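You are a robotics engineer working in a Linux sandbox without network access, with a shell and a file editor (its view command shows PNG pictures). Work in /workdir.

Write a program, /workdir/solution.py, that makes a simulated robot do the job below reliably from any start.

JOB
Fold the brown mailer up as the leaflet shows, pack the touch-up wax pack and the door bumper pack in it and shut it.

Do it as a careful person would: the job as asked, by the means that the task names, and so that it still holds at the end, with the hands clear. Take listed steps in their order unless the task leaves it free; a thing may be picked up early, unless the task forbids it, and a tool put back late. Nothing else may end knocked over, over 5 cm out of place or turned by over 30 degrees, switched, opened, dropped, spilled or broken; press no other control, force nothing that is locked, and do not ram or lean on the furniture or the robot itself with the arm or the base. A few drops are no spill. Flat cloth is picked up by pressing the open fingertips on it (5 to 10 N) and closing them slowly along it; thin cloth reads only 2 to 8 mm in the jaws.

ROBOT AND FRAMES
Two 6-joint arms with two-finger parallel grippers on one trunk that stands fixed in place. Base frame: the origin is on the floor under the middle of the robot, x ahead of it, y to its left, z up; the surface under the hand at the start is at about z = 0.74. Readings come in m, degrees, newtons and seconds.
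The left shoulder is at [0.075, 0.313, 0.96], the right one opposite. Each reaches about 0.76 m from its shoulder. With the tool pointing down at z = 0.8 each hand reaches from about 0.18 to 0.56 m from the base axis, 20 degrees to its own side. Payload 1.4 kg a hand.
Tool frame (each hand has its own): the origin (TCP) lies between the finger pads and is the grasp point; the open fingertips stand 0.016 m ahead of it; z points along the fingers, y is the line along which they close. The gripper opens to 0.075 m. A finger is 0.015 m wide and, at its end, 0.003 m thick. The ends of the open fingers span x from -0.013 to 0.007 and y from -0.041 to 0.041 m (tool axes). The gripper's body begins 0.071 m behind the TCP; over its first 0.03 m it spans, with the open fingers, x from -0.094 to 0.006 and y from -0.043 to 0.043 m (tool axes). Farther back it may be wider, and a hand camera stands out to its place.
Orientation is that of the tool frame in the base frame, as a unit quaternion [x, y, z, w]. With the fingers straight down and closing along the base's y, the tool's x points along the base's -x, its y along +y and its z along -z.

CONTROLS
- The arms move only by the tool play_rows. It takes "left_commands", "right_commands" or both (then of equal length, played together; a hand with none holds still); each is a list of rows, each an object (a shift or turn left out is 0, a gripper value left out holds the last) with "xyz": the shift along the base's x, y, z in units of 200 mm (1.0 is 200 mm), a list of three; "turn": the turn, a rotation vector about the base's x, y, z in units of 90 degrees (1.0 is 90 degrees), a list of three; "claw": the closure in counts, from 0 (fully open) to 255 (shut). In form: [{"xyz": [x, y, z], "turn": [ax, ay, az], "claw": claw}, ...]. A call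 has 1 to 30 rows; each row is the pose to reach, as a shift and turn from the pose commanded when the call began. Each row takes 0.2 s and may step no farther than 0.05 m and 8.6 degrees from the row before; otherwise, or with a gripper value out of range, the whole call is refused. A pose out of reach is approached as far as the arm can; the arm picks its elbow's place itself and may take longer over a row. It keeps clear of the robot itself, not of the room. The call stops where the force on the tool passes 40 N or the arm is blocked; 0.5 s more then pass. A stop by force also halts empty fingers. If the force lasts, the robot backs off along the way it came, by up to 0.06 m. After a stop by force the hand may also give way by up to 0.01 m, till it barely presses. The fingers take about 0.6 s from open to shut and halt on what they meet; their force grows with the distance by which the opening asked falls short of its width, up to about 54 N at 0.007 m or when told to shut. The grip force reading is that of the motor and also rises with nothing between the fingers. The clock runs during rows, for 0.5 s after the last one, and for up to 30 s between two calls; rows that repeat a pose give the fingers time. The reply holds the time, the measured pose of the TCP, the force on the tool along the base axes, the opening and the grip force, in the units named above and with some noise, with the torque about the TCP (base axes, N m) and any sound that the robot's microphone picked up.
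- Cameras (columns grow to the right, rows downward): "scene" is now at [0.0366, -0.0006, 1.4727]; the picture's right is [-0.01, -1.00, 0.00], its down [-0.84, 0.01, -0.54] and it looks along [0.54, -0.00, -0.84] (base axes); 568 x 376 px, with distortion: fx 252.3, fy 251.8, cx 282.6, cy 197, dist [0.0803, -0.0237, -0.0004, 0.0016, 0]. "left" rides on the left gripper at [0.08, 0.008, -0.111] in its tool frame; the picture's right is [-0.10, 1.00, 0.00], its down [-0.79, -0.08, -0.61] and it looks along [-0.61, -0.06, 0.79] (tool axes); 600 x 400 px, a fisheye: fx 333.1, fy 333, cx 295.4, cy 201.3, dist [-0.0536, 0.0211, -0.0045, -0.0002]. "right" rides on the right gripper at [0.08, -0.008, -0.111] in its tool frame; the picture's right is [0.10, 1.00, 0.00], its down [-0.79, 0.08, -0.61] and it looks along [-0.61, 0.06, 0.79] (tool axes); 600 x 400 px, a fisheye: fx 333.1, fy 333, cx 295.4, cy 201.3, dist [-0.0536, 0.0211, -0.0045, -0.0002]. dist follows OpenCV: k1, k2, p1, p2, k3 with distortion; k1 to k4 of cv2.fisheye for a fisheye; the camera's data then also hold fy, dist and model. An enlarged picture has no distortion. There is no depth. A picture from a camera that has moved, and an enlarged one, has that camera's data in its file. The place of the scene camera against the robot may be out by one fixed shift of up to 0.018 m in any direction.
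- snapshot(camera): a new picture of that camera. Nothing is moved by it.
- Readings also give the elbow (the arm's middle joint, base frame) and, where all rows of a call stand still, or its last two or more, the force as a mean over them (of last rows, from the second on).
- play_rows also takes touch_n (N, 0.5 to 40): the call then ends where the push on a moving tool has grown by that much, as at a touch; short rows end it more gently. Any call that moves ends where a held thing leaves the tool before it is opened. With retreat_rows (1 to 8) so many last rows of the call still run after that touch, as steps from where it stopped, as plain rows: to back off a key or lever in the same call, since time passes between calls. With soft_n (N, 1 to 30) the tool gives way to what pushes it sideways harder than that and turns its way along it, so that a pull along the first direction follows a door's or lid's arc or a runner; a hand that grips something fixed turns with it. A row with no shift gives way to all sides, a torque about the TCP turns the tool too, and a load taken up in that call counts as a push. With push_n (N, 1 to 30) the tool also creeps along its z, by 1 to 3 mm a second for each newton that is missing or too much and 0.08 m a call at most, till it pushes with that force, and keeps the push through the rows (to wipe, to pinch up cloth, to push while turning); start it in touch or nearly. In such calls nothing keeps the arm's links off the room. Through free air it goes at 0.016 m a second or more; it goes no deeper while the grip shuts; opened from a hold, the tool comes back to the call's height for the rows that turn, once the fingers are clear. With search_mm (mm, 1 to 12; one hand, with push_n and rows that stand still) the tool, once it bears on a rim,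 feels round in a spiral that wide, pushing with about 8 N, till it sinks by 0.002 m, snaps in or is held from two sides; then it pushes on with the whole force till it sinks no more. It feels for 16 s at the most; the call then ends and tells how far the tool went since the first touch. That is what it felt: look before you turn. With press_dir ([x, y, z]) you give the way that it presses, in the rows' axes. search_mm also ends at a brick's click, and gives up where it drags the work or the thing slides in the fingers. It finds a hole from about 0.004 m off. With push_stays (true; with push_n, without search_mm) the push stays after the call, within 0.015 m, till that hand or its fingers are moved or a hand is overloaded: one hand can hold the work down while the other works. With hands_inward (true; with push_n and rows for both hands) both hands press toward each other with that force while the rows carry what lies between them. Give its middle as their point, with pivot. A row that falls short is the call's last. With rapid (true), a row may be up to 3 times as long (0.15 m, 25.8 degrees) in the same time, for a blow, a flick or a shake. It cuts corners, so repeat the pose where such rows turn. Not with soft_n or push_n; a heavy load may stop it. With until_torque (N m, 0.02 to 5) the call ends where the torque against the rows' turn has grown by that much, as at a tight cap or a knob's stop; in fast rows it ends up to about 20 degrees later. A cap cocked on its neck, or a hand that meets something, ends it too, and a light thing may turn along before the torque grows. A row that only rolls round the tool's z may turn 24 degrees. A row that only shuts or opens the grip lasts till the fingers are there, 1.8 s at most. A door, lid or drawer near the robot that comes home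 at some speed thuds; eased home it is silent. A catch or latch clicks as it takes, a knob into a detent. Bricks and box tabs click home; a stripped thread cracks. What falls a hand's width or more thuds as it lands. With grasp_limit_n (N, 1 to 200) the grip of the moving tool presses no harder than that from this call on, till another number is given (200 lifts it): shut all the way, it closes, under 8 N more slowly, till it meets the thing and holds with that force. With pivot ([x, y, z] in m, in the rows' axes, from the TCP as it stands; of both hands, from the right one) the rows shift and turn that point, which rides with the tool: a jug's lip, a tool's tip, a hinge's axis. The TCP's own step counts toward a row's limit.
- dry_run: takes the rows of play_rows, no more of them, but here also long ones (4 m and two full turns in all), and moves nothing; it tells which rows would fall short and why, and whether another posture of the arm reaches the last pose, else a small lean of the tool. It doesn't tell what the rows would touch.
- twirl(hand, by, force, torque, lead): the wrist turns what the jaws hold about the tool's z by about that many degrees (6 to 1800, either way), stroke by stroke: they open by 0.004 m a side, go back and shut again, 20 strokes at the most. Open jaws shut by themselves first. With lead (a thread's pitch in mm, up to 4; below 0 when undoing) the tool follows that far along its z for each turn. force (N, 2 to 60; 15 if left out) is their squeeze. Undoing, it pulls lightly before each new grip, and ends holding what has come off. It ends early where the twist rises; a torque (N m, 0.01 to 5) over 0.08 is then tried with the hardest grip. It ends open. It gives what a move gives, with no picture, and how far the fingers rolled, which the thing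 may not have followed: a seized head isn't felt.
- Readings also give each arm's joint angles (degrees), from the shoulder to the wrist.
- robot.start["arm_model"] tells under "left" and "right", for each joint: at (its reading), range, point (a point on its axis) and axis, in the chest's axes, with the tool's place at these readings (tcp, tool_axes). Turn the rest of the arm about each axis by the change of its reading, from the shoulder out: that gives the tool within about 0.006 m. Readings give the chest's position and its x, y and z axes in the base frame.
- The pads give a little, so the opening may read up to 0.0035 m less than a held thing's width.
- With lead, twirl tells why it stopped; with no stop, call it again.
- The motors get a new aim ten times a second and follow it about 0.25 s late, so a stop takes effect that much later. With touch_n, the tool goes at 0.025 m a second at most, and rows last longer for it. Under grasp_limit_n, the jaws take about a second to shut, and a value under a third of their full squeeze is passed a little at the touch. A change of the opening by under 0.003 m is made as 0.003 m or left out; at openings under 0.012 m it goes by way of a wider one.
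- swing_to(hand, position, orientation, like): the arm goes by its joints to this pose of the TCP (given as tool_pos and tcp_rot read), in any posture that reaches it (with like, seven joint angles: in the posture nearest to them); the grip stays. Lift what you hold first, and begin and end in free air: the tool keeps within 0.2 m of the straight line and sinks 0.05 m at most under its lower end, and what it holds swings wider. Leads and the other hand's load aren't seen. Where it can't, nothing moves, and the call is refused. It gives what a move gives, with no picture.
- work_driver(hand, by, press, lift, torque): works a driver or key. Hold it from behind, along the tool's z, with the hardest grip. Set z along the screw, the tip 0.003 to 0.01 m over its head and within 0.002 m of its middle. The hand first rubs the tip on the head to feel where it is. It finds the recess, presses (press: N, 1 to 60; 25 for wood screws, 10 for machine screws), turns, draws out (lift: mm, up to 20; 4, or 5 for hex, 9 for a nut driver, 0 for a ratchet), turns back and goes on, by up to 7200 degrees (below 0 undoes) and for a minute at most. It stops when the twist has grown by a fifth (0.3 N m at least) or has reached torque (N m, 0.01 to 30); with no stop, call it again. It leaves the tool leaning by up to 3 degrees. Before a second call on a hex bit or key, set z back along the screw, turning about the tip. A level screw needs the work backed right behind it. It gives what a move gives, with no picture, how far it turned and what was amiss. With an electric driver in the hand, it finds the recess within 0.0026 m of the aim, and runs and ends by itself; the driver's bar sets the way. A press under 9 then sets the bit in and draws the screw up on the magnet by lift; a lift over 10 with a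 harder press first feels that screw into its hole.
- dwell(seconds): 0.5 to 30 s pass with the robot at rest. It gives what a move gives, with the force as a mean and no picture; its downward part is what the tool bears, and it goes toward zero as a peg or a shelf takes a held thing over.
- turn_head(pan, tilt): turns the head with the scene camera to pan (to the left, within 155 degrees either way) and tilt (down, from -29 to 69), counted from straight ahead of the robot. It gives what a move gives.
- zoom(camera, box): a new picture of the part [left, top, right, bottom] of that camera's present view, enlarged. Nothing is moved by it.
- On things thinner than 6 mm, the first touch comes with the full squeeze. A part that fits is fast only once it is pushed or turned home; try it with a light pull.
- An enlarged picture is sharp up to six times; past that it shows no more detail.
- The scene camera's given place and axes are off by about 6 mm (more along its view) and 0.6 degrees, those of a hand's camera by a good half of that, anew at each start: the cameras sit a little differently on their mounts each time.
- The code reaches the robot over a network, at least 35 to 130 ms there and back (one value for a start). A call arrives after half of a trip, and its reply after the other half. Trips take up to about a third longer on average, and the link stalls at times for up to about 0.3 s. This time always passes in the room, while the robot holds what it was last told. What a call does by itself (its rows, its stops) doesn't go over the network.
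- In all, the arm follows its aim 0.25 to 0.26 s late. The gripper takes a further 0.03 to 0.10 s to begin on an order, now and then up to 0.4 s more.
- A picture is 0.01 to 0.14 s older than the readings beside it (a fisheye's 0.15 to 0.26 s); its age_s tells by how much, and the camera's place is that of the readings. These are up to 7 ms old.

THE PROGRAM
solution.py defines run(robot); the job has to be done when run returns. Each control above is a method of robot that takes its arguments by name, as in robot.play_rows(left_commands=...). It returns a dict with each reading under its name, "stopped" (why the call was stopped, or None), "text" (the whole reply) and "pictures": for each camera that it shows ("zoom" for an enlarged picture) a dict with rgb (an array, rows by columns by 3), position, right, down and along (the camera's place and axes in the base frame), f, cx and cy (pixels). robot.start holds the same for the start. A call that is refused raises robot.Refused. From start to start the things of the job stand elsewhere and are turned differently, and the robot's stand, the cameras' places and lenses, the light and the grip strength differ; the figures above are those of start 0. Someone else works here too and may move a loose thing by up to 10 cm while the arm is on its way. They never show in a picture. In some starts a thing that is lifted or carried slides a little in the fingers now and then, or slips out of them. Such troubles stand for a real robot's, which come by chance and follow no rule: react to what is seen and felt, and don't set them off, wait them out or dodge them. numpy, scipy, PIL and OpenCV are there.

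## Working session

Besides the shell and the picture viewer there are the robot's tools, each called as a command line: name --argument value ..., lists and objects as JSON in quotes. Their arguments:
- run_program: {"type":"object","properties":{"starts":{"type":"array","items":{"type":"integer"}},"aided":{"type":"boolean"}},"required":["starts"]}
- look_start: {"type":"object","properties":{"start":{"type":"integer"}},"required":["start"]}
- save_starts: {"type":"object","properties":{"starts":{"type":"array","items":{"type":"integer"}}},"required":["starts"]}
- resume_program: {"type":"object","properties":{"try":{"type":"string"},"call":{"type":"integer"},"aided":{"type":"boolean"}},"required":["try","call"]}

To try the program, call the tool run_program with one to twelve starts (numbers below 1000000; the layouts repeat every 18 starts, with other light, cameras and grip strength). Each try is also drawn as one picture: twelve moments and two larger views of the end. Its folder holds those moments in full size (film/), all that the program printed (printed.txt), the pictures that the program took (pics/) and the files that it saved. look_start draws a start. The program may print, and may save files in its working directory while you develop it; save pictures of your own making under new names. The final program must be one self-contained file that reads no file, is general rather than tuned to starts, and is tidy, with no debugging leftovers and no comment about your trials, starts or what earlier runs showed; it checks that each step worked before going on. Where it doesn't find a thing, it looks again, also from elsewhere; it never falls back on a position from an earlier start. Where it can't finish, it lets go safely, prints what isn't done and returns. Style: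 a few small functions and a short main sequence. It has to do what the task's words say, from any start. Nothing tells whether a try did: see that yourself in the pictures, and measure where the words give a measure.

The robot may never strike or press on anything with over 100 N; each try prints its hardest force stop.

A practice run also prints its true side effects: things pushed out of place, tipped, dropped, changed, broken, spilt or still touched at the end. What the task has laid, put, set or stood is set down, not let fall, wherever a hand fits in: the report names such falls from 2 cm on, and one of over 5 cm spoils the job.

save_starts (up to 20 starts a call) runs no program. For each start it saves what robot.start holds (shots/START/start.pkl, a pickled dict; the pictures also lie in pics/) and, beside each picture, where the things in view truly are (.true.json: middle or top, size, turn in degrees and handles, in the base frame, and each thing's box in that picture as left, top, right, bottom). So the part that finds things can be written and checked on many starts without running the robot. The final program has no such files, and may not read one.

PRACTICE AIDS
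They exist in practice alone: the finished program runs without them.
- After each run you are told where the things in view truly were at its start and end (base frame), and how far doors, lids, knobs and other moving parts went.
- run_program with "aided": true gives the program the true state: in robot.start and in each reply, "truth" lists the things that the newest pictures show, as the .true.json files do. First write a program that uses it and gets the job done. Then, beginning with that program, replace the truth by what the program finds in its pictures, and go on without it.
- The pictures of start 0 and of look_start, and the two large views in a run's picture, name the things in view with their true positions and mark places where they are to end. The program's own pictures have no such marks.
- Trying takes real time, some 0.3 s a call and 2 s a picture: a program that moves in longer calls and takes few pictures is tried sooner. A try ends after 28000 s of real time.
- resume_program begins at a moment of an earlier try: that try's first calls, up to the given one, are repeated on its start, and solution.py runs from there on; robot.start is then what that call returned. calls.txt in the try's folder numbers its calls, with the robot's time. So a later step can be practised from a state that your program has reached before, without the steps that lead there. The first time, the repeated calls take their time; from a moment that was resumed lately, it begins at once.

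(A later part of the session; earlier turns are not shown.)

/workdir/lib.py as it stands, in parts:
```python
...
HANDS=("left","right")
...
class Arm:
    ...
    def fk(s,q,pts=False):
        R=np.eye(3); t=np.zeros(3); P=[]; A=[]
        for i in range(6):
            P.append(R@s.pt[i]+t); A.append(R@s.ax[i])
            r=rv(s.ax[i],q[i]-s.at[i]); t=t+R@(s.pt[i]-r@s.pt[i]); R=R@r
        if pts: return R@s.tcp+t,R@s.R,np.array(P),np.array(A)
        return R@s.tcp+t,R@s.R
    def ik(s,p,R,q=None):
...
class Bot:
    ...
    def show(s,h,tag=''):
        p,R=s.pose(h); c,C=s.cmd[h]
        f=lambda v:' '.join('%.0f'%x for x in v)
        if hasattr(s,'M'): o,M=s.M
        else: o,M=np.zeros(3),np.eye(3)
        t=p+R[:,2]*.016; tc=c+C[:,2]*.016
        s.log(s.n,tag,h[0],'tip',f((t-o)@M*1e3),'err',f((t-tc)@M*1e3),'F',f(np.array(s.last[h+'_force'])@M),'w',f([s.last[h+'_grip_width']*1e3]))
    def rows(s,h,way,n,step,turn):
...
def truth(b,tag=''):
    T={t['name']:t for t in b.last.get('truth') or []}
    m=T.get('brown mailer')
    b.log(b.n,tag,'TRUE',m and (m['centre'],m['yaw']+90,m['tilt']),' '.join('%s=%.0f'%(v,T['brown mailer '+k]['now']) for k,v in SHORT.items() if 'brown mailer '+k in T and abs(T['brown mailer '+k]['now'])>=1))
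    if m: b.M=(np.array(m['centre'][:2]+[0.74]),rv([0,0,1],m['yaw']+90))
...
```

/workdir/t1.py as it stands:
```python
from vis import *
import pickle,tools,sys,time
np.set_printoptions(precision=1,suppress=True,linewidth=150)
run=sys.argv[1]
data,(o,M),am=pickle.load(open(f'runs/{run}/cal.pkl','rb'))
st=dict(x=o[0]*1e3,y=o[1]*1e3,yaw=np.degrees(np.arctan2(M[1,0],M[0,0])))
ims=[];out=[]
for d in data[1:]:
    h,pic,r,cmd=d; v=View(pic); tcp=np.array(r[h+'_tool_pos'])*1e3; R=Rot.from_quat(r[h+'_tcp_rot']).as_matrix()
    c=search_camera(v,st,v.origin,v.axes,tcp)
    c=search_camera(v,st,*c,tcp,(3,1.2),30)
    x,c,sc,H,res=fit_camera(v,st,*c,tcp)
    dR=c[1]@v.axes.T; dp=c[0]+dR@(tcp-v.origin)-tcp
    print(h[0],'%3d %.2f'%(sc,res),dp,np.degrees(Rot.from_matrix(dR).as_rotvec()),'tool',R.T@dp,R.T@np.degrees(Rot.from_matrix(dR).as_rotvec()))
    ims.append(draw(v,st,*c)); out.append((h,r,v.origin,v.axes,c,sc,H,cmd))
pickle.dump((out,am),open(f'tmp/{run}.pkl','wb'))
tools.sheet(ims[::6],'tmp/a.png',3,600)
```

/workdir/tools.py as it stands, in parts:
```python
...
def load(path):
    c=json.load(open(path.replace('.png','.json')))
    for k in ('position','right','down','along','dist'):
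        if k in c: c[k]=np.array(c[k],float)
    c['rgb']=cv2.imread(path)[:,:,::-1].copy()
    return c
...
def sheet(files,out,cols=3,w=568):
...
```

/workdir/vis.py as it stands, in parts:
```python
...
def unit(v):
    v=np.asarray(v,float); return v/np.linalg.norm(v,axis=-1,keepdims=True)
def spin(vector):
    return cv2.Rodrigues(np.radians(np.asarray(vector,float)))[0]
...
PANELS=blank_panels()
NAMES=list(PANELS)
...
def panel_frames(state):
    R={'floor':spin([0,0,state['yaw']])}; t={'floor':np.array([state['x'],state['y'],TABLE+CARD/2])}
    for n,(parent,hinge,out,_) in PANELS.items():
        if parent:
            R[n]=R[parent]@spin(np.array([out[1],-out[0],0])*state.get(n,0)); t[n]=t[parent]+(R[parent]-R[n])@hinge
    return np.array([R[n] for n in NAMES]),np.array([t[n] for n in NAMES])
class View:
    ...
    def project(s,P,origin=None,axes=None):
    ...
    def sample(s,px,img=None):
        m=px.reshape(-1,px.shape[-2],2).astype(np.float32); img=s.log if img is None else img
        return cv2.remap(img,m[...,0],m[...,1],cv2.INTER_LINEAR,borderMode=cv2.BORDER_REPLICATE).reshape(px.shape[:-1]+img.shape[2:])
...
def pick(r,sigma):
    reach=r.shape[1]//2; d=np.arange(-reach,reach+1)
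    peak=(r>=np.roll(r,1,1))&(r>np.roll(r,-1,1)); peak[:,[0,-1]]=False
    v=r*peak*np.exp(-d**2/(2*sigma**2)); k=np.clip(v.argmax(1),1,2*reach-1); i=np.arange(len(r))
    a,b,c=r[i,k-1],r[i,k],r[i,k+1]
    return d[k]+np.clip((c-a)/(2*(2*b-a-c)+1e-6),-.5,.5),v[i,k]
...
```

View /workdir/tmp/a.png

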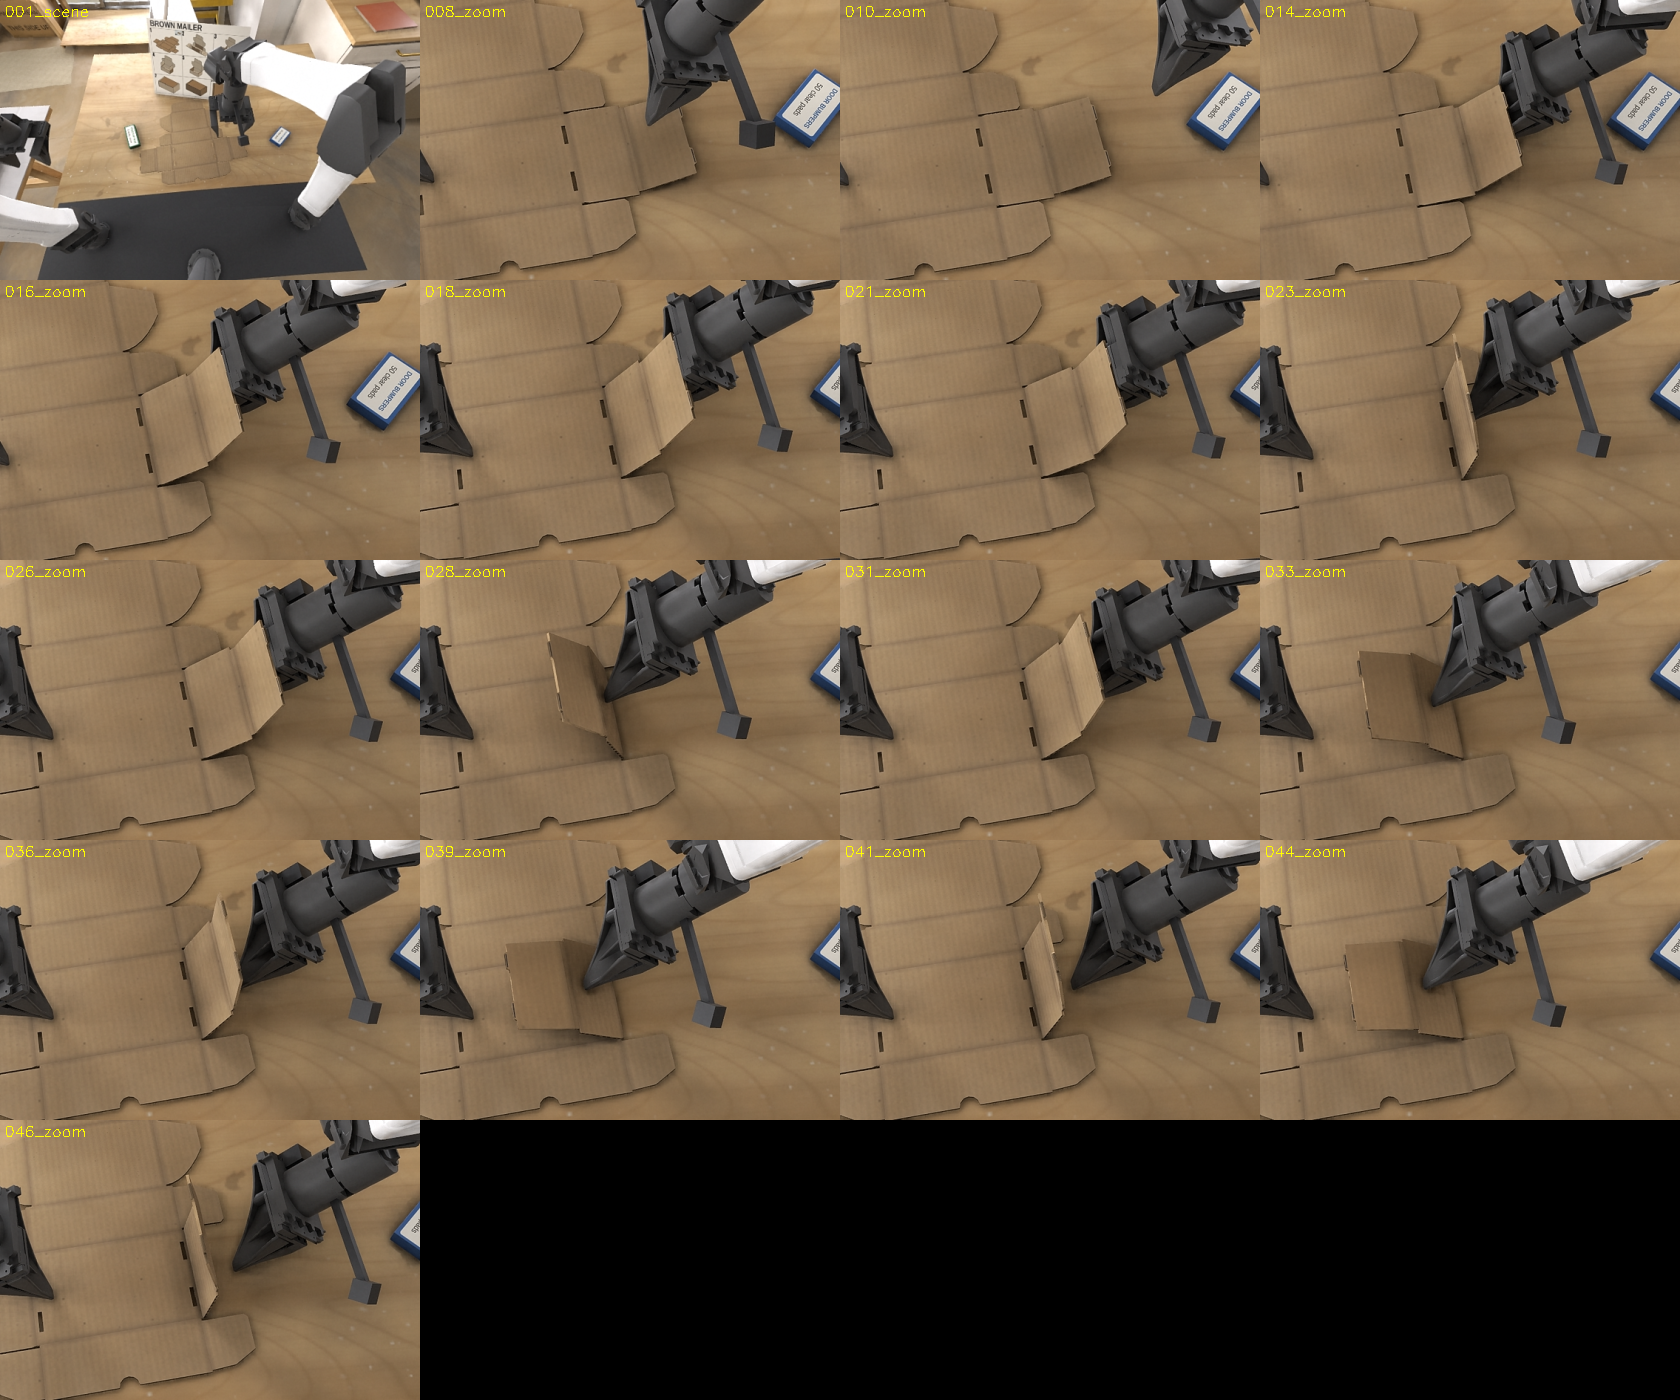

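```bash
cd /workdir; python3 t1.py 010_start11 | cut -c1-110; python3 t1.py 010_start15 | cut -c1-110; python3 -c "
import pickle,numpy as np
out,am=pickle.load(open('tmp/010_start11.pkl','rb'))
for k,v in am['left'].items(): print(k,np.round(v,3).tolist())
print(out[0][1])"
```

```text
l  47 0.41 [-1.9  0.9  6.2] [ 0.  -1.6  1.6] tool [ 0.   0.1 -6.5] [ 1.3 -1.4 -1.3]
l  42 0.42 [-1.9 -0.5  4.8] [ 0.7 -1.6  1.8] tool [ 1.1 -1.5 -4.8] [-1.2 -1.7 -1.4]
l  44 0.31 [-3.9  0.2  7.1] [ 0.8 -0.5  1.6] tool [ 1.8 -3.3 -7.2] [-1.2 -0.9 -1.1]
l  46 0.30 [-3.7  1.6  7.2] [ 0.3 -0.4  2. ] tool [ 0.6 -2.3 -7.9] [-1.2 -0.8 -1.4]
l  46 0.38 [-3.5 -3.4  5.5] [ 0.6 -1.5  1.3] tool [ 4.1 -2.4 -5.7] [-0.1 -1.8 -1.1]
l  42 0.32 [-1.8 -0.7  5.8] [ 0.8 -1.4  1.3] tool [ 0.3 -2.1 -5.7] [-1.6 -0.9 -1. ]
l  43 0.31 [-1.4 -0.3  5.8] [ 0.8 -1.2  1.2] tool [ 0.4 -1.8 -5.7] [-1.3 -1.1 -0.9]
l  46 0.45 [-2.5 -1.6  5.9] [ 0.7 -1.3  1.7] tool [ 1.6 -2.2 -6. ] [-0.9 -1.5 -1.4]
l  46 0.45 [-0.5 -2.6  6.2] [ 0.9 -1.8  1.2] tool [ 1.9 -2.1 -6.1] [ 0.5 -2.  -1. ]
l  44 0.40 [-0.7 -0.1  4.7] [ 0.8 -1.7  1.8] tool [ 0.5 -0.3 -4.7] [ 0.  -2.1 -1.6]
l  41 0.38 [-2.9  2.6  5.8] [-0.2 -0.8  1.5] tool [ 0.1 -0.4 -6.9] [ 1.  -1.  -0.9]
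l  45 0.43 [-2.7  0.1  6.7] [-0.1 -1.2  1.5] tool [ 1.1 -0.9 -7.1] [ 1.  -1.2 -1.1]
l  36 0.32 [-5.4  0.8  6. ] [-0.3 -0.1  1.4] tool [ 3.1 -2.6 -7.1] [ 0.1 -1.1 -1. ]
l  43 0.41 [-1.3  0.9  5.6] [ 0.7 -1.7  1.3] tool [ 0.3  0.4 -5.8] [ 0.6 -1.9 -1. ]
l  37 0.34 [-3.1  1.8  6.6] [-0.  -0.5  1.9] tool [ 0.8 -1.8 -7.3] [ 0.3 -1.5 -1.2]
l  46 0.40 [ 0.5 -0.4  5.9] [ 0.7 -1.8  1.6] tool [-0.3 -1.  -5.8] [ 0.7 -1.9 -1.5]
r  42 0.46 [ -0.8 -15.    3.8] [-3.1  3.7 -3.1] tool [14.8 -1.6 -4.2] [-3.1  3.6  3.2]
r  49 0.51 [-1.1 -7.4  4.7] [-2.5  4.4 -2.2] tool [ 3.2 -6.  -5.6] [1.1 4.6 2.8]
r  49 0.47 [-1.1 -7.4  4. ] [-2.3  4.4 -2.8] tool [ 5.6 -4.8 -4.1] [-1.   4.7  3.1]
r  34 0.42 [-13.7  -1.5  -5.9] [-0.4  9.6 -1.6] tool [13.3  5.7  3.8] [-3.7  3.   8.4]
r  55 0.48 [ 1.4 -8.1  4.5] [-2.   4.2 -2.8] tool [ 1.4 -7.5 -5.4] [0.5 4.2 3.3]
r  42 0.50 [ -2.3 -10.6   5. ] [-2.6  5.2 -2.4] tool [ 9.4  3.8 -6.5] [-4.7  1.8  3.8]
r  42 0.47 [ 2.8 -8.9  2.7] [-2.3  5.4 -2.7] tool [-1.4 -7.5 -6.1] [1.4 4.2 4.8]
r  43 0.47 [ -1.9 -11.8   5.5] [-2.8  4.6 -3.2] tool [ 9.6 -5.  -7.5] [-1.3  4.4  4.3]
r  49 0.48 [-3.8 -8.4  4.7] [-2.6  4.5 -2.6] tool [ 8.1 -3.2 -5.5] [-0.8  4.7  3.3]
r  43 0.43 [ 5.8 -0.7  8.1] [-0.8  6.5 -1.5] tool [-4.4  5.6 -7.1] [-0.7  3.1  5.9]
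r  46 0.39 [ 3.9 -6.1  4.4] [-1.7  6.2 -2.5] tool [-2.6 -2.5 -7.7] [0.6 3.5 5.9]
r  40 0.51 [ 1.1 -8.7  1.6] [-1.9  6.1 -2.7] tool [-0.1 -6.2 -6.4] [1.3 3.7 5.8]
r  46 0.42 [-1.3 -9.4  4.3] [-2.1  5.1 -2.8] tool [ 7.3 -3.7 -6.5] [-2.1  4.1  4.2]
r  44 0.32 [ 0.5 -7.1  8.9] [-1.7  6.6 -1.4] tool [ -0.9   3.9 -10.7] [-3.3  0.6  6.2]
r  37 0.42 [-2.8 -4.9  4.9] [-1.2  4.9 -2.9] tool [ 5.5 -0.9 -5. ] [-2.8  4.   3.2]
r  39 0.54 [  1.4 -13.9   5.3] [-3.3  4.8 -2.6] tool [12.3 -0.6 -8.4] [-3.8  2.7  4.4]
l  38 0.47 [ 5.6 -0.8  1.6] [-1.5 -2.2  2.2] tool [-3.7 -4.6  0.3] [ 2.7 -1.6 -1.5]
l  40 0.40 [ -0.4 -10.7   5.5] [-0.6 -1.5  1.4] tool [ -4.4 -10.5   3.6] [-0.3 -2.1 -0. ]
l  47 0.52 [ 5.2 -6.1 -0.9] [-1.4 -2.1  2.3] tool [-3.  -6.7  3.3] [ 1.9 -2.2 -1.7]
l  42 0.46 [ -3.2 -12.2  -5. ] [-1.3 -2.4  2.5] tool [-6.5 -9.3  7.3] [-1.4 -2.8 -2. ]
l  37 0.45 [-0.6 -7.8  8.2] [-1.4 -1.2  1.5] tool [ -2.1 -11.1   0.5] [ 0.8 -2.3 -0.5]
l  37 0.34 [  7.4 -18.4  25.3] [-2.4 -5.5  2.1] tool [-24.  -15.5 -14.7] [-2.6 -5.7  0.9]
l  49 0.48 [  1.8 -10.5  -7.3] [-0.8 -2.4  2.3] tool [-3.7 -9.8  7.5] [ 0.4 -2.6 -2.3]
l  40 0.32 [ -5.6 -12.1   3.5] [-0.5 -1.6  2. ] tool [ -7.5 -11.    3.6] [-1.8 -1.7 -0.8]
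l  40 0.50 [ -3.1 -13.8  -0.4] [-0.9 -2.7  2.2] tool [-9.3 -9.8  4.2] [-2.1 -2.6 -1.3]
l  42 0.42 [ -1.1 -10.6   6.3] [-0.7 -1.2  1.3] tool [ -4.6 -10.9   3.7] [-0.3 -1.9 -0. ]
l  44 0.39 [ 2.5 -7.   9.1] [-1.4 -1.5  1.7] tool [-6.4 -9.8 -1.2] [ 0.5 -2.5 -0.7]
l  36 0.27 [-5.2 -8.9  4.2] [-0.4 -1.5  2. ] tool [-6.4 -8.2  4. ] [-2.  -1.5 -0.3]
l  42 0.41 [  1.5 -10.3   0.7] [-0.7 -1.6  1.9] tool [-5.1 -7.1  5.7] [-0.2 -2.5 -0.4]
l  40 0.37 [ -3.8 -11.1   7.9] [-1.1 -1.4  1.9] tool [ -5.5 -12.9   1.8] [-0.7 -2.4 -0.5]
l  37 0.42 [-0.2 -9.1  3.6] [-0.2 -1.3  1.5] tool [-1.  -8.1  5.4] [-0.  -2.   0.2]
l  41 0.46 [ -0.8 -10.9   0.5] [-0.3 -1.7  1.6] tool [-3.4 -8.2  6.4] [-0.6 -2.3 -0.2]
r  58 0.36 [-4.5 -2.1  2.7] [-0.5 -1.9  0.4] tool [ 3.2  0.3 -4.6] [ 0.5 -1.4 -1.3]
r  53 0.46 [-3.5  0.4  0.1] [-0.1 -1.9  0.6] tool [ 3.5  0.8 -0.1] [ 0.3 -1.8 -0.9]
r  41 0.33 [-4.8 -1.1  1.3] [-0.5 -1.9  0.4] tool [ 3.1  2.1 -3.4] [ 0.3 -0.9 -1.7]
r  47 0.48 [-4.1 -1.3  2.7] [-0.2 -2.1  0.6] tool [ 3.5 -1.  -3.6] [-0.6 -1.1 -1.7]
r  50 0.48 [-4.2  2.4  2.8] [-0.5 -1.6  0.7] tool [ 4.7  1.8 -2.5] [-0.2 -1.2 -1.4]
r  43 0.34 [-5.  -1.4  0.7] [-0.4 -2.2  0.2] tool [ 4.8 -0.3 -2.2] [ 0.1 -1.2 -1.9]
r  57 0.48 [-3.4  1.3  1.8] [-0.5 -1.5  0.4] tool [ 3.5  1.1 -1.7] [ 0.3 -1.4 -0.7]
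r  57 0.45 [-5.2  0.2  2. ] [-0.5 -1.8  0.7] tool [ 4.6  1.6 -2.8] [ 0.2 -1.2 -1.6]
r  61 0.45 [-4.  -0.9  2.1] [-0.3 -1.7  0.5] tool [ 3.7 -0.2 -2.7] [ 0.3 -1.5 -0.7]
r  50 0.42 [-3.   1.1  2.8] [-0.6 -1.6  0.9] tool [ 3.4  0.1 -2.5] [-0.3 -1.3 -1.4]
r  46 0.33 [-4.9  0.   1.8] [-0.4 -2.1  0.4] tool [ 4.8  0.3 -2. ] [-0.1 -1.4 -1.6]
r  48 0.29 [-2.8 -4.  -1.6] [-0.6 -2.3  0.8] tool [ 4.6  0.2 -2.4] [ 0.9 -0.  -2.4]
r  50 0.36 [-2.8  1.5  2.2] [-0.3 -1.9  0.5] tool [ 3.2 -0.4 -2.1] [-1.1 -1.3 -1.1]
r  51 0.43 [-2.8 -2.7  0.6] [ 0.1 -1.7  0.6] tool [ 3.7 -0.8 -1. ] [ 0.7 -1.5 -0.8]
r  52 0.34 [-2.8 -2.1  1.9] [-0.6 -2.   0.9] tool [ 1.7  0.2 -3.6] [ 0.1 -0.9 -2.1]
r  59 0.49 [-3.2  1.2  1.3] [-0.2 -1.5  0.5] tool [ 3.4  0.6 -1.4] [-0.1 -1.5 -0.6]
at [-27.69, 24.55, 0.0, 80.54, 74.23, 90.49, -27.5]
range [[-148.0, 173.0], [-88.0, 118.0], [0.0, 0.0], [2.0, 175.0], [-88.0, 88.0], [2.0, 178.0], [-118.0, 118.0]]
point [[0.06, 0.3, -0.041], [0.078, 0.309, 0.0], [0.078, 0.309, 0.0], [0.175, 0.36, 0.24], [0.398, 0.477, 0.234], [0.434, 0.496, 0.161], [0.399, 0.478, 0.125]]
axis [[0.0, 0.0, -1.0], [-0.465, 0.886, 0.0], [0.0, 0.0, 0.0], [-0.465, 0.886, 0.0], [-0.465, 0.886, 0.0], [0.886, 0.465, 0.012], [-0.006, -0.013, 1.0]]Traceback (most recent call last):
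  File "<string>", line 4, in <module>
    for k,v in am['left'].items(): print(k,np.round(v,3).tolist())
                                           ~~~~~~~~^^^^^
    return _wrapfunc(a, 'round', decimals=decimals, out=out)
    return _wrapit(obj, method, *args, **kwds)
    result = getattr(arr, method)(*args, **kwds)
numpy._core._exceptions._UFuncOutputCastingError: Cannot cast ufunc 'multiply' output from dtype('float64') to dtype('bool') with casting rule 'same_kind'
```

```bash
cd /workdir; cat > t3.py <<'E'
import pickle,sys,numpy as np
from lib import *
np.set_printoptions(precision=2,suppress=True,linewidth=170)
def grav(A,q):
    p,R,P,Ax=A.fk(q,True)
    coms=[(2,(P[1]+P[2])/2,1.0,1),(3,(P[2]+P[3])/2,1.0,2),(4,(P[3]+P[4])/2,.4,3),(5,P[5],.4,4),(6,p+R@[-.03,0,-.1],.8,5)]
    t=np.zeros(6)
    for _,c,m,last in coms:
        for j in range(last+1): t[j]+=Ax[j]@np.cross(c-P[j],[0,0,-9.81*m])
    return t
for run in ('010_start11','010_start15'):
  out,am=pickle.load(open(f'tmp/{run}.pkl','rb'))
  for h in HANDS:
    A=Arm(am[h]); D=[]
    for hh,r,o,ax,c,sc,H,cmd in out:
        if hh!=h: continue
        q=np.array(r[h+'_joint angles'])[[0,1,3,4,5,6]]; p=np.array(r[h+'_tool_pos']); R=Rot.from_quat(r[h+'_tcp_rot']).as_matrix()
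        q=A.ik(p,R,q)[0]
        dR=c[1]@ax.T; dp=c[0]+dR@(p*1e3-o)-p*1e3
        _,_,P,Ax=A.fk(q,True); J=np.vstack([np.cross(Ax,p-P).T*1e3*np.pi/180,Ax.T])
        M=np.zeros((6,6)); M[:3,:3]=R; M[3:,3:]=R; M[:3,3:]=np.cross(R.T,p*1e3-o).T*np.pi/180
        D.append((np.r_[dp,np.degrees(Rot.from_matrix(dR).as_rotvec())],J,M,grav(A,q),H,q))
    if run.endswith('11') and h=='left': print('grav',np.array([d[3] for d in D]).mean(0),np.array([d[3] for d in D]).std(0)); print('sd',np.sqrt(np.diag(np.linalg.inv(D[0][4]))))
    for name in ('off','off+flex','off+flex+base'):
        def design(d):
            B=[d[1],d[2]]; pr=[2]*6+[3]*3+[.4]*3
            if 'flex' in name: B+=[(d[1]*d[3])[:,1:]]; pr+=[.3,.3,1,1,2]
            if 'base' in name: B+=[np.eye(6)[:,[0,1,2,5]]]; pr+=[1,1,1,.3]
            return np.hstack(B),np.array(pr,float)
        w=np.ones(len(D))
        for it in range(12):
            pr=design(D[0])[1]; N=np.diag(1/pr**2); g=np.zeros(len(pr)); Ws=[]
            for d,wi in zip(D,w):
                X=design(d)[0]; Wt=np.linalg.inv(np.linalg.inv(d[4])*2+np.diag([.3]*3+[.05]*3)**2); Ws.append(Wt); N+=wi*X.T@Wt@X; g+=wi*X.T@Wt@d[0]
            x=np.linalg.solve(N,g); res=np.array([d[0]-design(d)[0]@x for d in D]); chi=np.array([r@Wt@r for r,Wt in zip(res,Ws)]); w=1/(1+(chi/20)**2)
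        print(run[4:],h[0],name,'chi med %.0f'%np.median(chi),'rms',np.sqrt(np.median(res**2,0))*1.48,'\n    j',x[:6],'cam',x[6:12],x[12:])
E
python3 t3.py
```

```text
grav [ 0.    8.78  5.1   0.56  0.1  -0.03] [0.   1.15 0.28 0.37 0.04 0.02]
sd [0.52 0.54 0.45 0.18 0.19 0.13]
start11 l off chi med 10 rms [0.84 1.56 1.27 0.24 0.35 0.34] 
    j [ 0.63 -0.36  0.49 -0.52  1.54  1.74] cam [ 0.78 -0.22 -6.6   0.11 -0.19 -0.06] []
start11 l off+flex chi med 6 rms [0.64 0.96 0.6  0.12 0.21 0.3 ] 
    j [ 0.73 -2.36  1.24 -0.62  1.72  1.95] cam [ 0.06 -0.44 -2.3   0.08  0.06 -0.06] [ 0.11 -0.05  0.7   0.95  2.95]
start11 l off+flex+base chi med 7 rms [0.62 0.98 0.65 0.11 0.23 0.31] 
    j [ 0.7  -2.38  1.2  -0.57  1.73  1.89] cam [-0.05 -0.49 -2.51  0.08  0.08 -0.05] [ 0.11 -0.05  0.69  0.89  2.81 -0.3  -0.18 -0.53  0.03]
start11 r off chi med 45 rms [2.15 3.34 1.79 0.29 0.26 0.2 ] 
    j [-0.5   2.53 -3.71  5.65  0.51  2.21] cam [-4.93 -3.62 -5.33 -0.38  0.17  0.24] []
start11 r off+flex chi med 32 rms [1.51 2.29 0.98 0.36 0.21 0.28] 
    j [-0.81  5.18 -2.49  5.79  0.69  1.97] cam [-2.42 -0.58 -7.41 -0.43  0.25  0.11] [-0.16 -0.46  0.98 -0.83 -1.3 ]
start11 r off+flex+base chi med 30 rms [1.44 2.07 1.   0.21 0.15 0.22] 
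    j [-0.7   4.49 -2.4   5.61  0.62  2.21] cam [-1.58 -0.59 -6.89 -0.39  0.08  0.12] [-0.13 -0.34  0.8  -0.54 -1.21  2.77  0.11  0.54  0.18]
start15 l off chi med 34 rms [2.1  1.43 3.07 0.48 0.35 0.54] 
    j [ 0.7  -1.17  1.82 -2.46  0.94  2.1 ] cam [-2.56 -5.39  3.64 -0.13 -0.91  0.12] []
start15 l off+flex chi med 18 rms [1.87 1.16 1.51 0.27 0.44 0.5 ] 
    j [ 0.7  -3.14  1.62 -2.63  0.76  2.19] cam [-3.57 -3.89  5.78 -0.06 -0.82  0.06] [0.13 0.15 0.21 0.53 2.47]
start15 l off+flex+base chi med 16 rms [1.78 1.19 1.42 0.25 0.39 0.44] 
    j [ 0.67 -3.12  1.51 -2.66  0.84  2.11] cam [-4.68 -3.56  5.87  0.07 -0.59  0.05] [ 0.12  0.14  0.3   0.53  2.59 -1.53  0.45 -0.53  0.2 ]
start15 r off chi med 11 rms [0.62 0.92 1.4  0.22 0.16 0.22] 
    j [-0.03 -0.97  1.44 -1.79  0.1  -0.73] cam [ 4.47  0.87 -1.5   0.11 -0.21 -0.08] []
start15 r off+flex chi med 5 rms [0.52 1.04 0.83 0.24 0.21 0.22] 
    j [ 0.04 -2.37  0.69 -2.07  0.23 -0.56] cam [ 3.39  0.69 -1.6   0.03 -0.07 -0.05] [0.12 0.24 0.1  0.01 2.16]
start15 r off+flex+base chi med 5 rms [0.52 1.03 0.84 0.23 0.22 0.22] 
    j [ 0.09 -2.27  0.63 -2.07  0.2  -0.52] cam [ 3.39  0.79 -1.38  0.06 -0.08 -0.05] [ 0.11  0.24  0.11  0.05  2.14 -0.29 -0.52  0.16 -0.  ]
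```

```bash
cd /workdir
cat > t4.py <<'E'
import pickle,tools,cv2,numpy as np
from vis import *
data,_,_=pickle.load(open('runs/010_start15/cal.pkl','rb'))
ims=[data[i][1]['rgb'][:,:,::-1].copy() for i in (1,6,17)]
for s in (3,7,12):
    st=pickle.load(open(f'shots/{s}/start.pkl','rb')); h='left'; v=View(st['pictures'][h]); p=np.array(st[h+'_tool_pos'])*1e3; R=Rot.from_quat(st[h+'_tcp_rot']).as_matrix()
    im=v.pic['rgb'][:,:,::-1].copy()
    for q in v.project(p+np.array([[x,y,16] for x in(-5,6) for y in(-37.5,37.5)])@R.T): cv2.circle(im,tuple(np.rint(q).astype(int).tolist()),1,(0,0,255),-1)
    ims.append(im)
tools.sheet(ims,'tmp/a.png',3,600)
E
python3 t4.py; cat runs/007_start0/log.txt | cut -c1-120 | head -24
```

```text
1  TRUE ([0.442, 0.086, 0.741], -43.0, 0) 
5  l tip -6 -22 5 err 17 15 12 F 3 4 5 w 0
5  r tip 71 -138 4 err -8 9 11 F -3 -2 3 w 0
7 drag TRUE ([0.41, 0.021, 0.742], -24.0, 0) 
11  l tip -7 55 5 err 24 9 12 F 3 2 4 w 0
11  r tip 20 -86 4 err -10 6 11 F -5 -3 5 w 0
13 drag TRUE ([0.406, 0.008, 0.742], -18.0, 0) 
15  l tip 38 58 4 err 3 -2 22 F -5 1 7 w 0
15  r tip -131 -26 1 err -1 4 5 F -0 0 2 w 0
16 in r tip -111 -31 3 err -16 -1 -0 F -4 -1 2 w 0
17 10 r tip -98 -35 7 err -6 -5 -10 F 0 0 -2 w 0
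18 10 TRUE ([0.411, 0.006, 0.741], -17.0, 0) 
19 20 r tip -95 -32 17 err -4 -2 -9 F -1 -2 -1 w 0
20 20 TRUE ([0.411, 0.006, 0.741], -17.0, 0) 
21 30 r tip -93 -34 22 err -5 -4 -11 F -1 -1 -3 w 0
22 30 TRUE ([0.411, 0.006, 0.741], -17.0, 0) 
23 40 r tip -89 -33 29 err -4 -3 -9 F -1 0 -2 w 0
24 40 TRUE ([0.411, 0.006, 0.741], -17.0, 0) 
25 50 r tip -84 -33 35 err -4 -3 -9 F 0 -0 -3 w 0
26 50 TRUE ([0.411, 0.006, 0.741], -17.0, 0) 
27 60 r tip -80 -34 40 err -5 -4 -9 F -0 1 -2 w 0
28 60 TRUE ([0.411, 0.006, 0.741], -17.0, 0) 
29 70 r tip -74 -33 43 err -4 -3 -9 F -1 3 -3 w 0
30 70 TRUE ([0.411, 0.006, 0.741], -17.0, 0) 
```

View /workdir/tmp/a.png

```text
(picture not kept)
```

```bash
cd /workdir; cat > t5.py <<'E'
import pickle,numpy as np,glob
from lib import *
np.set_printoptions(precision=2,suppress=True,linewidth=170)
for run in ('006_start4','007_start0','008_start4','010_start11','010_start15'):
    try: am,rec=pickle.load(open(f'runs/{run}/rec.pkl','rb'))
    except Exception as e: print(run,e); continue
    for h in HANDS:
        A=Arm(am[h]); E=[];T=[]
        for c in rec:
            if c['short'] or h not in c['rows']: continue
            r=c['r']; p=np.array(r[h+'_tool_pos']); R=Rot.from_quat(r[h+'_tcp_rot']).as_matrix()
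            q=A.ik(p,R,np.array(r[h+'_joint angles'])[[0,1,3,4,5,6]])[0]; qc=A.ik(*c['rows'][h][-1][:2],q)[0]
            _,_,P,Ax=A.fk(q,True); J=np.vstack([np.cross(Ax,p-P).T,Ax.T])
            E.append(qc-q); T.append(-J.T@np.r_[r[h+'_force'],r[h+'_ft_torque']])
        E,T=np.array(E),np.array(T)
        if len(E)>8:
            K=(E*T).sum(0)/(E*E).sum(0)
            print(run,h[0],len(E),'K Nm/rad',K*57.3,'res deg',((T-K*E)/K).std(0),'|e|',np.median(abs(E),0))
E
python3 t5.py
```

```text
006_start4 [Errno 2] No such file or directory: 'runs/006_start4/rec.pkl'
007_start0 [Errno 2] No such file or directory: 'runs/007_start0/rec.pkl'
008_start4 l 43 K Nm/rad [ 31.96   6.9   94.47 -23.31   4.78   3.8 ] res deg [0.8  5.34 0.51 2.01 2.59 1.23] |e| [0.27 0.57 0.58 0.41 0.41 0.41]
008_start4 r 62 K Nm/rad [ 67.78   9.81 104.57  -4.93  10.45  10.1 ] res deg [ 0.45  4.04  0.51 11.02  1.54  0.46] |e| [0.35 0.73 0.49 0.47 0.46 0.5 ]
010_start11 l 18 K Nm/rad [ 16.53 -16.94 100.59 -93.52   4.38   5.2 ] res deg [0.97 2.02 0.5  0.43 1.88 2.02] |e| [0.27 0.64 0.6  0.39 0.38 0.33]
010_start11 r 18 K Nm/rad [ 58.06 -23.66 106.77 -89.4    4.64  12.68] res deg [0.66 1.35 0.55 0.61 1.95 0.51] |e| [0.27 0.69 0.47 0.36 0.49 0.28]
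010_start15 l 18 K Nm/rad [-22.47   9.28  27.38  -7.5    6.49   6.66] res deg [1.34 4.02 2.2  5.86 1.99 0.82] |e| [0.18 0.78 0.42 0.32 0.38 0.33]
010_start15 r 18 K Nm/rad [-10.96 -29.35  98.22 -18.86   6.63   5.86] res deg [2.8  0.78 0.55 2.53 1.59 0.74] |e| [0.15 0.52 0.49 0.36 0.41 0.36]
```

```bash
cd /workdir; cat > t6.py <<'E'
import pickle,tools,cv2,numpy as np
from vis import *
from scipy.optimize import least_squares
np.set_printoptions(precision=2,suppress=True,linewidth=170)
V0=np.array([(6.5,26,-52),(6.5,13,-25),(6.5,6.5,-8),(6.5,3.5,6),(6,1.7,16),(6,0,16),(-5,0,16),(-12,0,8),(-28,0,-11),(-45,0,-31),(-60,0,-43)],float)
def pts(V):
    P=[];T=[]
    for s in (1,-1):
        U=(V+(0,37.5,0))*(1,s,1)
        for i,(a,b) in enumerate(zip(U,U[1:])):
            for f in (.2,.5,.8): P.append(a+f*(b-a)); T.append((b-a)/8*s)
    return np.array(P),np.array(T)
D=[]
for s in range(18):
    st=pickle.load(open(f'shots/{s}/start.pkl','rb'))
    for h in ('left','right'):
        v=View(st['pictures'][h]); p=np.array(st[h+'_tool_pos'])*1e3; R=Rot.from_quat(st[h+'_tcp_rot']).as_matrix()
        D.append([v,R.T@(v.origin-p),R.T@v.axes,np.zeros(6),st[h+'_grip_width']])
print(set(d[4] for d in D),D[0][1],D[1][1],D[7][1])
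def cam(d,x): return d[1]+x[:3],spin(x[3:])@d[2]
def meas(d,V,reach,sg):
    P,T=pts(V); v=d[0]; px,a,b=v.project(np.array([P,P-T,P+T]),*cam(d,d[3]))
    t=(b-a)/2; n=unit(t)[:,::-1]*(1,-1); k=np.arange(-reach,reach+1)
    col=v.sample(px[:,None,None]+t[:,None,None]*np.linspace(-1,1,6)[:,None,None]+n[:,None,None]*k[:,None]).mean(1)
    g=gaussian_filter1d(np.exp(col)/100,.8,axis=1,order=1)[...,0]; g=np.maximum(g*SG,0)/.1; r=g/np.sqrt(1+g*g)
    o,w=pick(r,sg); return px+n*o[:,None],n,w
SG=1
V=V0.copy(); pr=np.repeat([3.5,.35],3)
for SG in (1,-1): print(SG,np.mean([meas(d,V,25,10)[2].mean() for d in D]))
SG=max((1,-1),key=lambda s:(globals().__setitem__('SG',s),np.mean([meas(d,V,25,10)[2].mean() for d in D]))[1])
for sg in (10,6,4,3,2,2,1.5,1.5,1.5):
    M=[meas(d,V,int(sg*2.5)+2,sg) for d in D]
    def res(d,m,x,V): return ((d[0].project(pts(V)[0],*cam(d,x))-m[0])*m[1]).sum(1)*np.sqrt(m[2])/(sg/3)
    for it in range(2):
        for d,m in zip(D,M): d[3]=least_squares(lambda x:np.r_[np.arcsinh(res(d,m,x,V)),x/pr],d[3]).x
        mean=np.mean([d[3] for d in D],0)
        if sg<=4:
            for d in D: d[3]=d[3]-mean
            def mk(z):
                W=V0.copy(); W[:5,1]+=z[:5]; W[6:,0]+=z[5:10]; W[4:7,2]+=z[10]; W[:,1]+=z[11]; return W
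            z=least_squares(lambda z:np.r_[np.concatenate([np.arcsinh(res(d,m,d[3],mk(z))) for d,m in zip(D,M)]),z/3],np.zeros(12)).x; V=mk(z)
    e=np.array([res(d,m,d[3],V)*sg/3 for d,m in zip(D,M)])
    print(sg,'mean',mean,'sd',np.std([d[3] for d in D],0),'res',np.median(abs(e)))
print(V); print(np.median(e,0))
ims=[]
for d in D[:18:3]:
    im=cv2.resize(d[0].pic['rgb'][120:320,150:450,::-1],None,fx=2,fy=2,interpolation=cv2.INTER_CUBIC)
    for q in (d[0].project(pts(V)[0],*cam(d,d[3]))-(150,120)+.5)*2-.5: cv2.circle(im,tuple(np.rint(q).astype(int).tolist()),1,(0,0,255),-1)
    ims.append(im)
tools.sheet(ims,'tmp/a.png',3,600)
E
time python3 t6.py
```

```text
{0.075, 0.0749, 0.0751} [  79.21    7.9  -110.36] [  81.07   -8.69 -110.25] [  80.98   -7.62 -110.13]
1 0.17884897608604075
-1 0.7174839354860775
10 mean [ 0.23  0.23  1.61 -0.04 -0.03  0.02] sd [2.27 2.02 2.64 0.07 0.08 0.07] res 0.8398416728547389
6 mean [ 0.64  0.22  1.42 -0.05 -0.21  0.04] sd [2.55 2.21 3.19 0.11 0.07 0.11] res 0.6898975403701051
4 mean [-0.05  0.17  0.03 -0.05  0.02  0.02] sd [2.59 2.23 3.38 0.14 0.11 0.12] res 0.43079219252732937
3 mean [-0.04  0.16  0.03 -0.06  0.02  0.01] sd [2.59 2.25 3.45 0.15 0.14 0.14] res 0.433023511153825
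2 mean [-0.04  0.13 -0.01 -0.06  0.02  0.01] sd [2.59 2.28 3.48 0.16 0.17 0.16] res 0.42183783783798934
2 mean [-0.04  0.13 -0.01 -0.06  0.02  0.01] sd [2.59 2.28 3.48 0.16 0.17 0.16] res 0.4240246520077362
1.5 mean [-0.04  0.1  -0.07 -0.07  0.03 -0.  ] sd [2.59 2.3  3.49 0.16 0.18 0.18] res 0.4112222192583015
1.5 mean [-0.04  0.1  -0.08 -0.07  0.03 -0.  ] sd [2.59 2.3  3.49 0.16 0.18 0.18] res 0.4131322584413808
1.5 mean [-0.04  0.1  -0.08 -0.07  0.03 -0.  ] sd [2.59 2.3  3.49 0.16 0.18 0.18] res 0.4139562304285042
[[  6.5   23.45 -52.  ]
 [  6.5   11.97 -25.  ]
 [  6.5    5.73  -8.  ]
 [  6.5    3.8    6.  ]
 [  6.     2.34  14.97]
 [  6.    -0.25  14.97]
 [ -5.28  -0.25  14.97]
 [-12.36  -0.25   8.  ]
 [-25.96  -0.25 -11.  ]
 [-38.11  -0.25 -31.  ]
 [-48.26  -0.25 -43.  ]]
[-0.41 -0.2  -0.09 -0.34 -0.59 -0.55  0.04 -0.29 -0.49 -0.53 -0.47 -0.4  -0.04  0.2  -0.17  0.64  0.71  0.67  0.48  0.46  0.41  0.53  0.59  0.45  0.34  0.43  0.48  0.47
  0.24 -0.02  0.18  0.43  0.47  0.35 -0.1   0.12  0.75  0.49  0.32  0.29  0.41  0.47  0.21 -0.04 -0.4  -0.45 -0.29 -0.31 -0.46 -0.51 -0.51 -0.43 -0.35 -0.49 -0.46 -0.44
 -0.43 -0.48 -0.13 -0.11]
real	0m37.626s
user	0m55.979s
sys	0m0.320s
```

View /workdir/tmp/a.png

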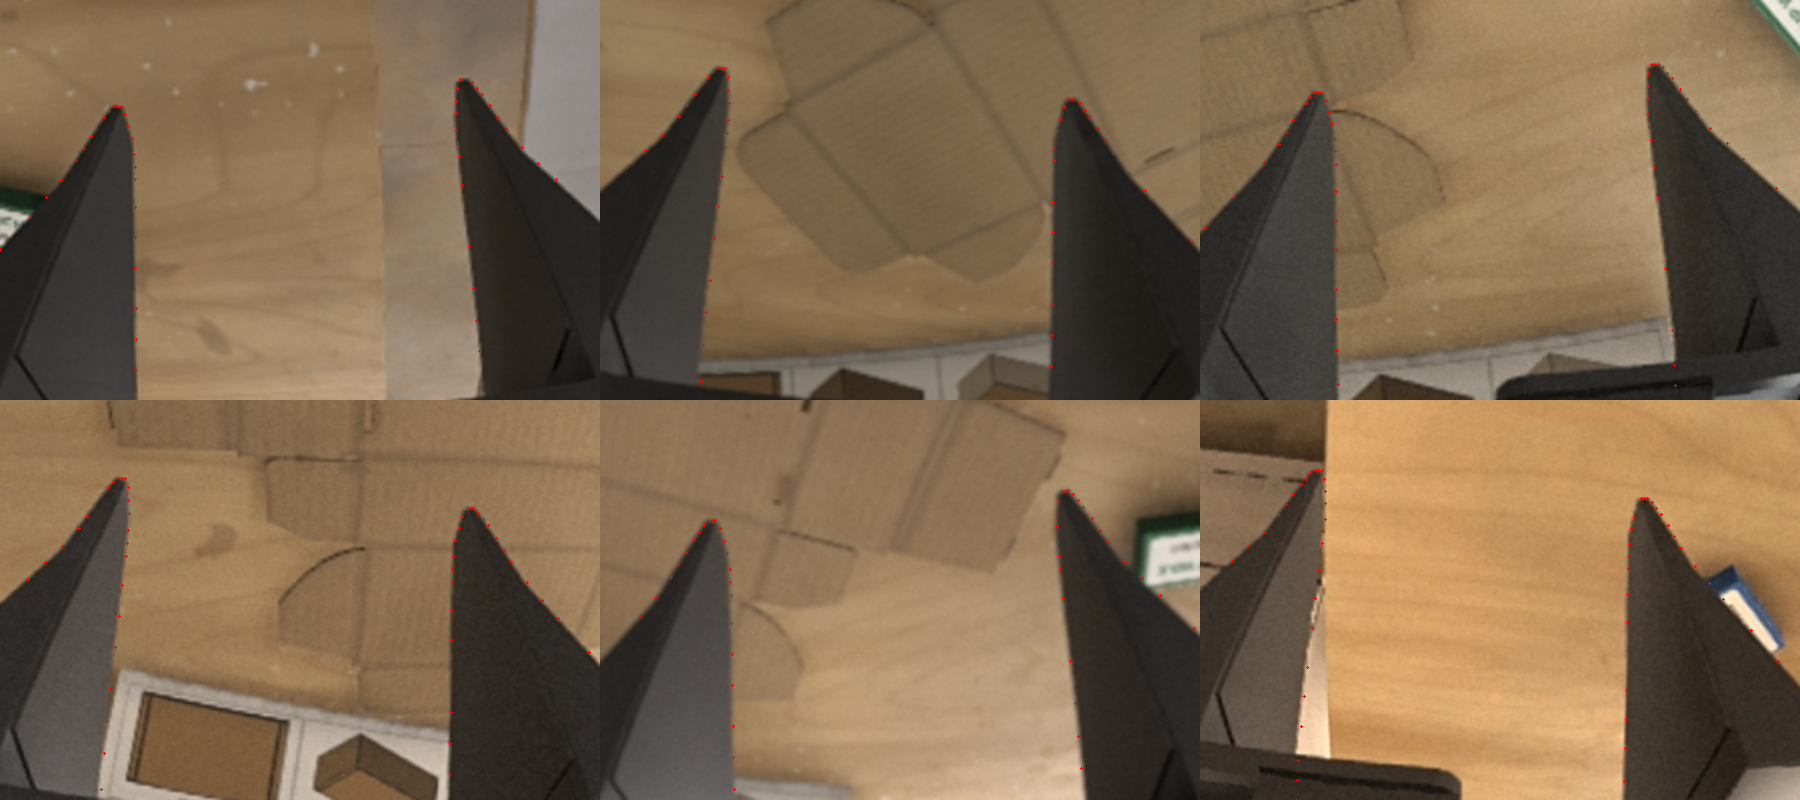

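```bash
cd /workdir
cat > t7.py <<'E'
import pickle,tools,cv2,numpy as np,json
from vis import *
ims=[]
for s in range(18):
    st=pickle.load(open(f'shots/{s}/start.pkl','rb')); v=View(st['pictures']['scene'])
    X,Y=np.meshgrid(np.arange(900,100,-3.),np.arange(520,-520,-3.),indexing='ij')
    im=v.sample(v.project(np.dstack([X,Y,X*0+740])),v.pic['rgb'])[:,:,::-1].copy()
    for x in (200,400,600,800): cv2.line(im,(0,(900-x)//3),(12,(900-x)//3),(0,0,255),1); cv2.line(im,(168,(900-x)//3),(178,(900-x)//3),(0,0,255),1)
    m=[t for t in json.load(open(f'shots/{s}/pics/000_scene.true.json'))['things'] if t['name']=='brown mailer']
    if m:
        m=m[0]; R,t=panel_frames(dict(x=m['centre'][0]*1e3,y=m['centre'][1]*1e3,yaw=m['yaw']+90))
        for n,r,tt in zip(NAMES,R,t):
            o=PANELS[n][3]@r[:,:2].T+tt; cv2.polylines(im,[np.rint(np.c_[(520-o[:,1])/3,(900-o[:,0])/3]).astype(np.int32)],True,(255,80,0),1)
    cv2.putText(im,str(s),(4,16),0,.6,(0,255,255),2); ims.append(im)
ims+=[im*0]*2
cv2.imwrite('tmp/a.png',np.vstack([np.hstack(ims[k:k+5]) for k in range(0,20,5)]))
E
python3 t7.py
```

```text
(no output)
```

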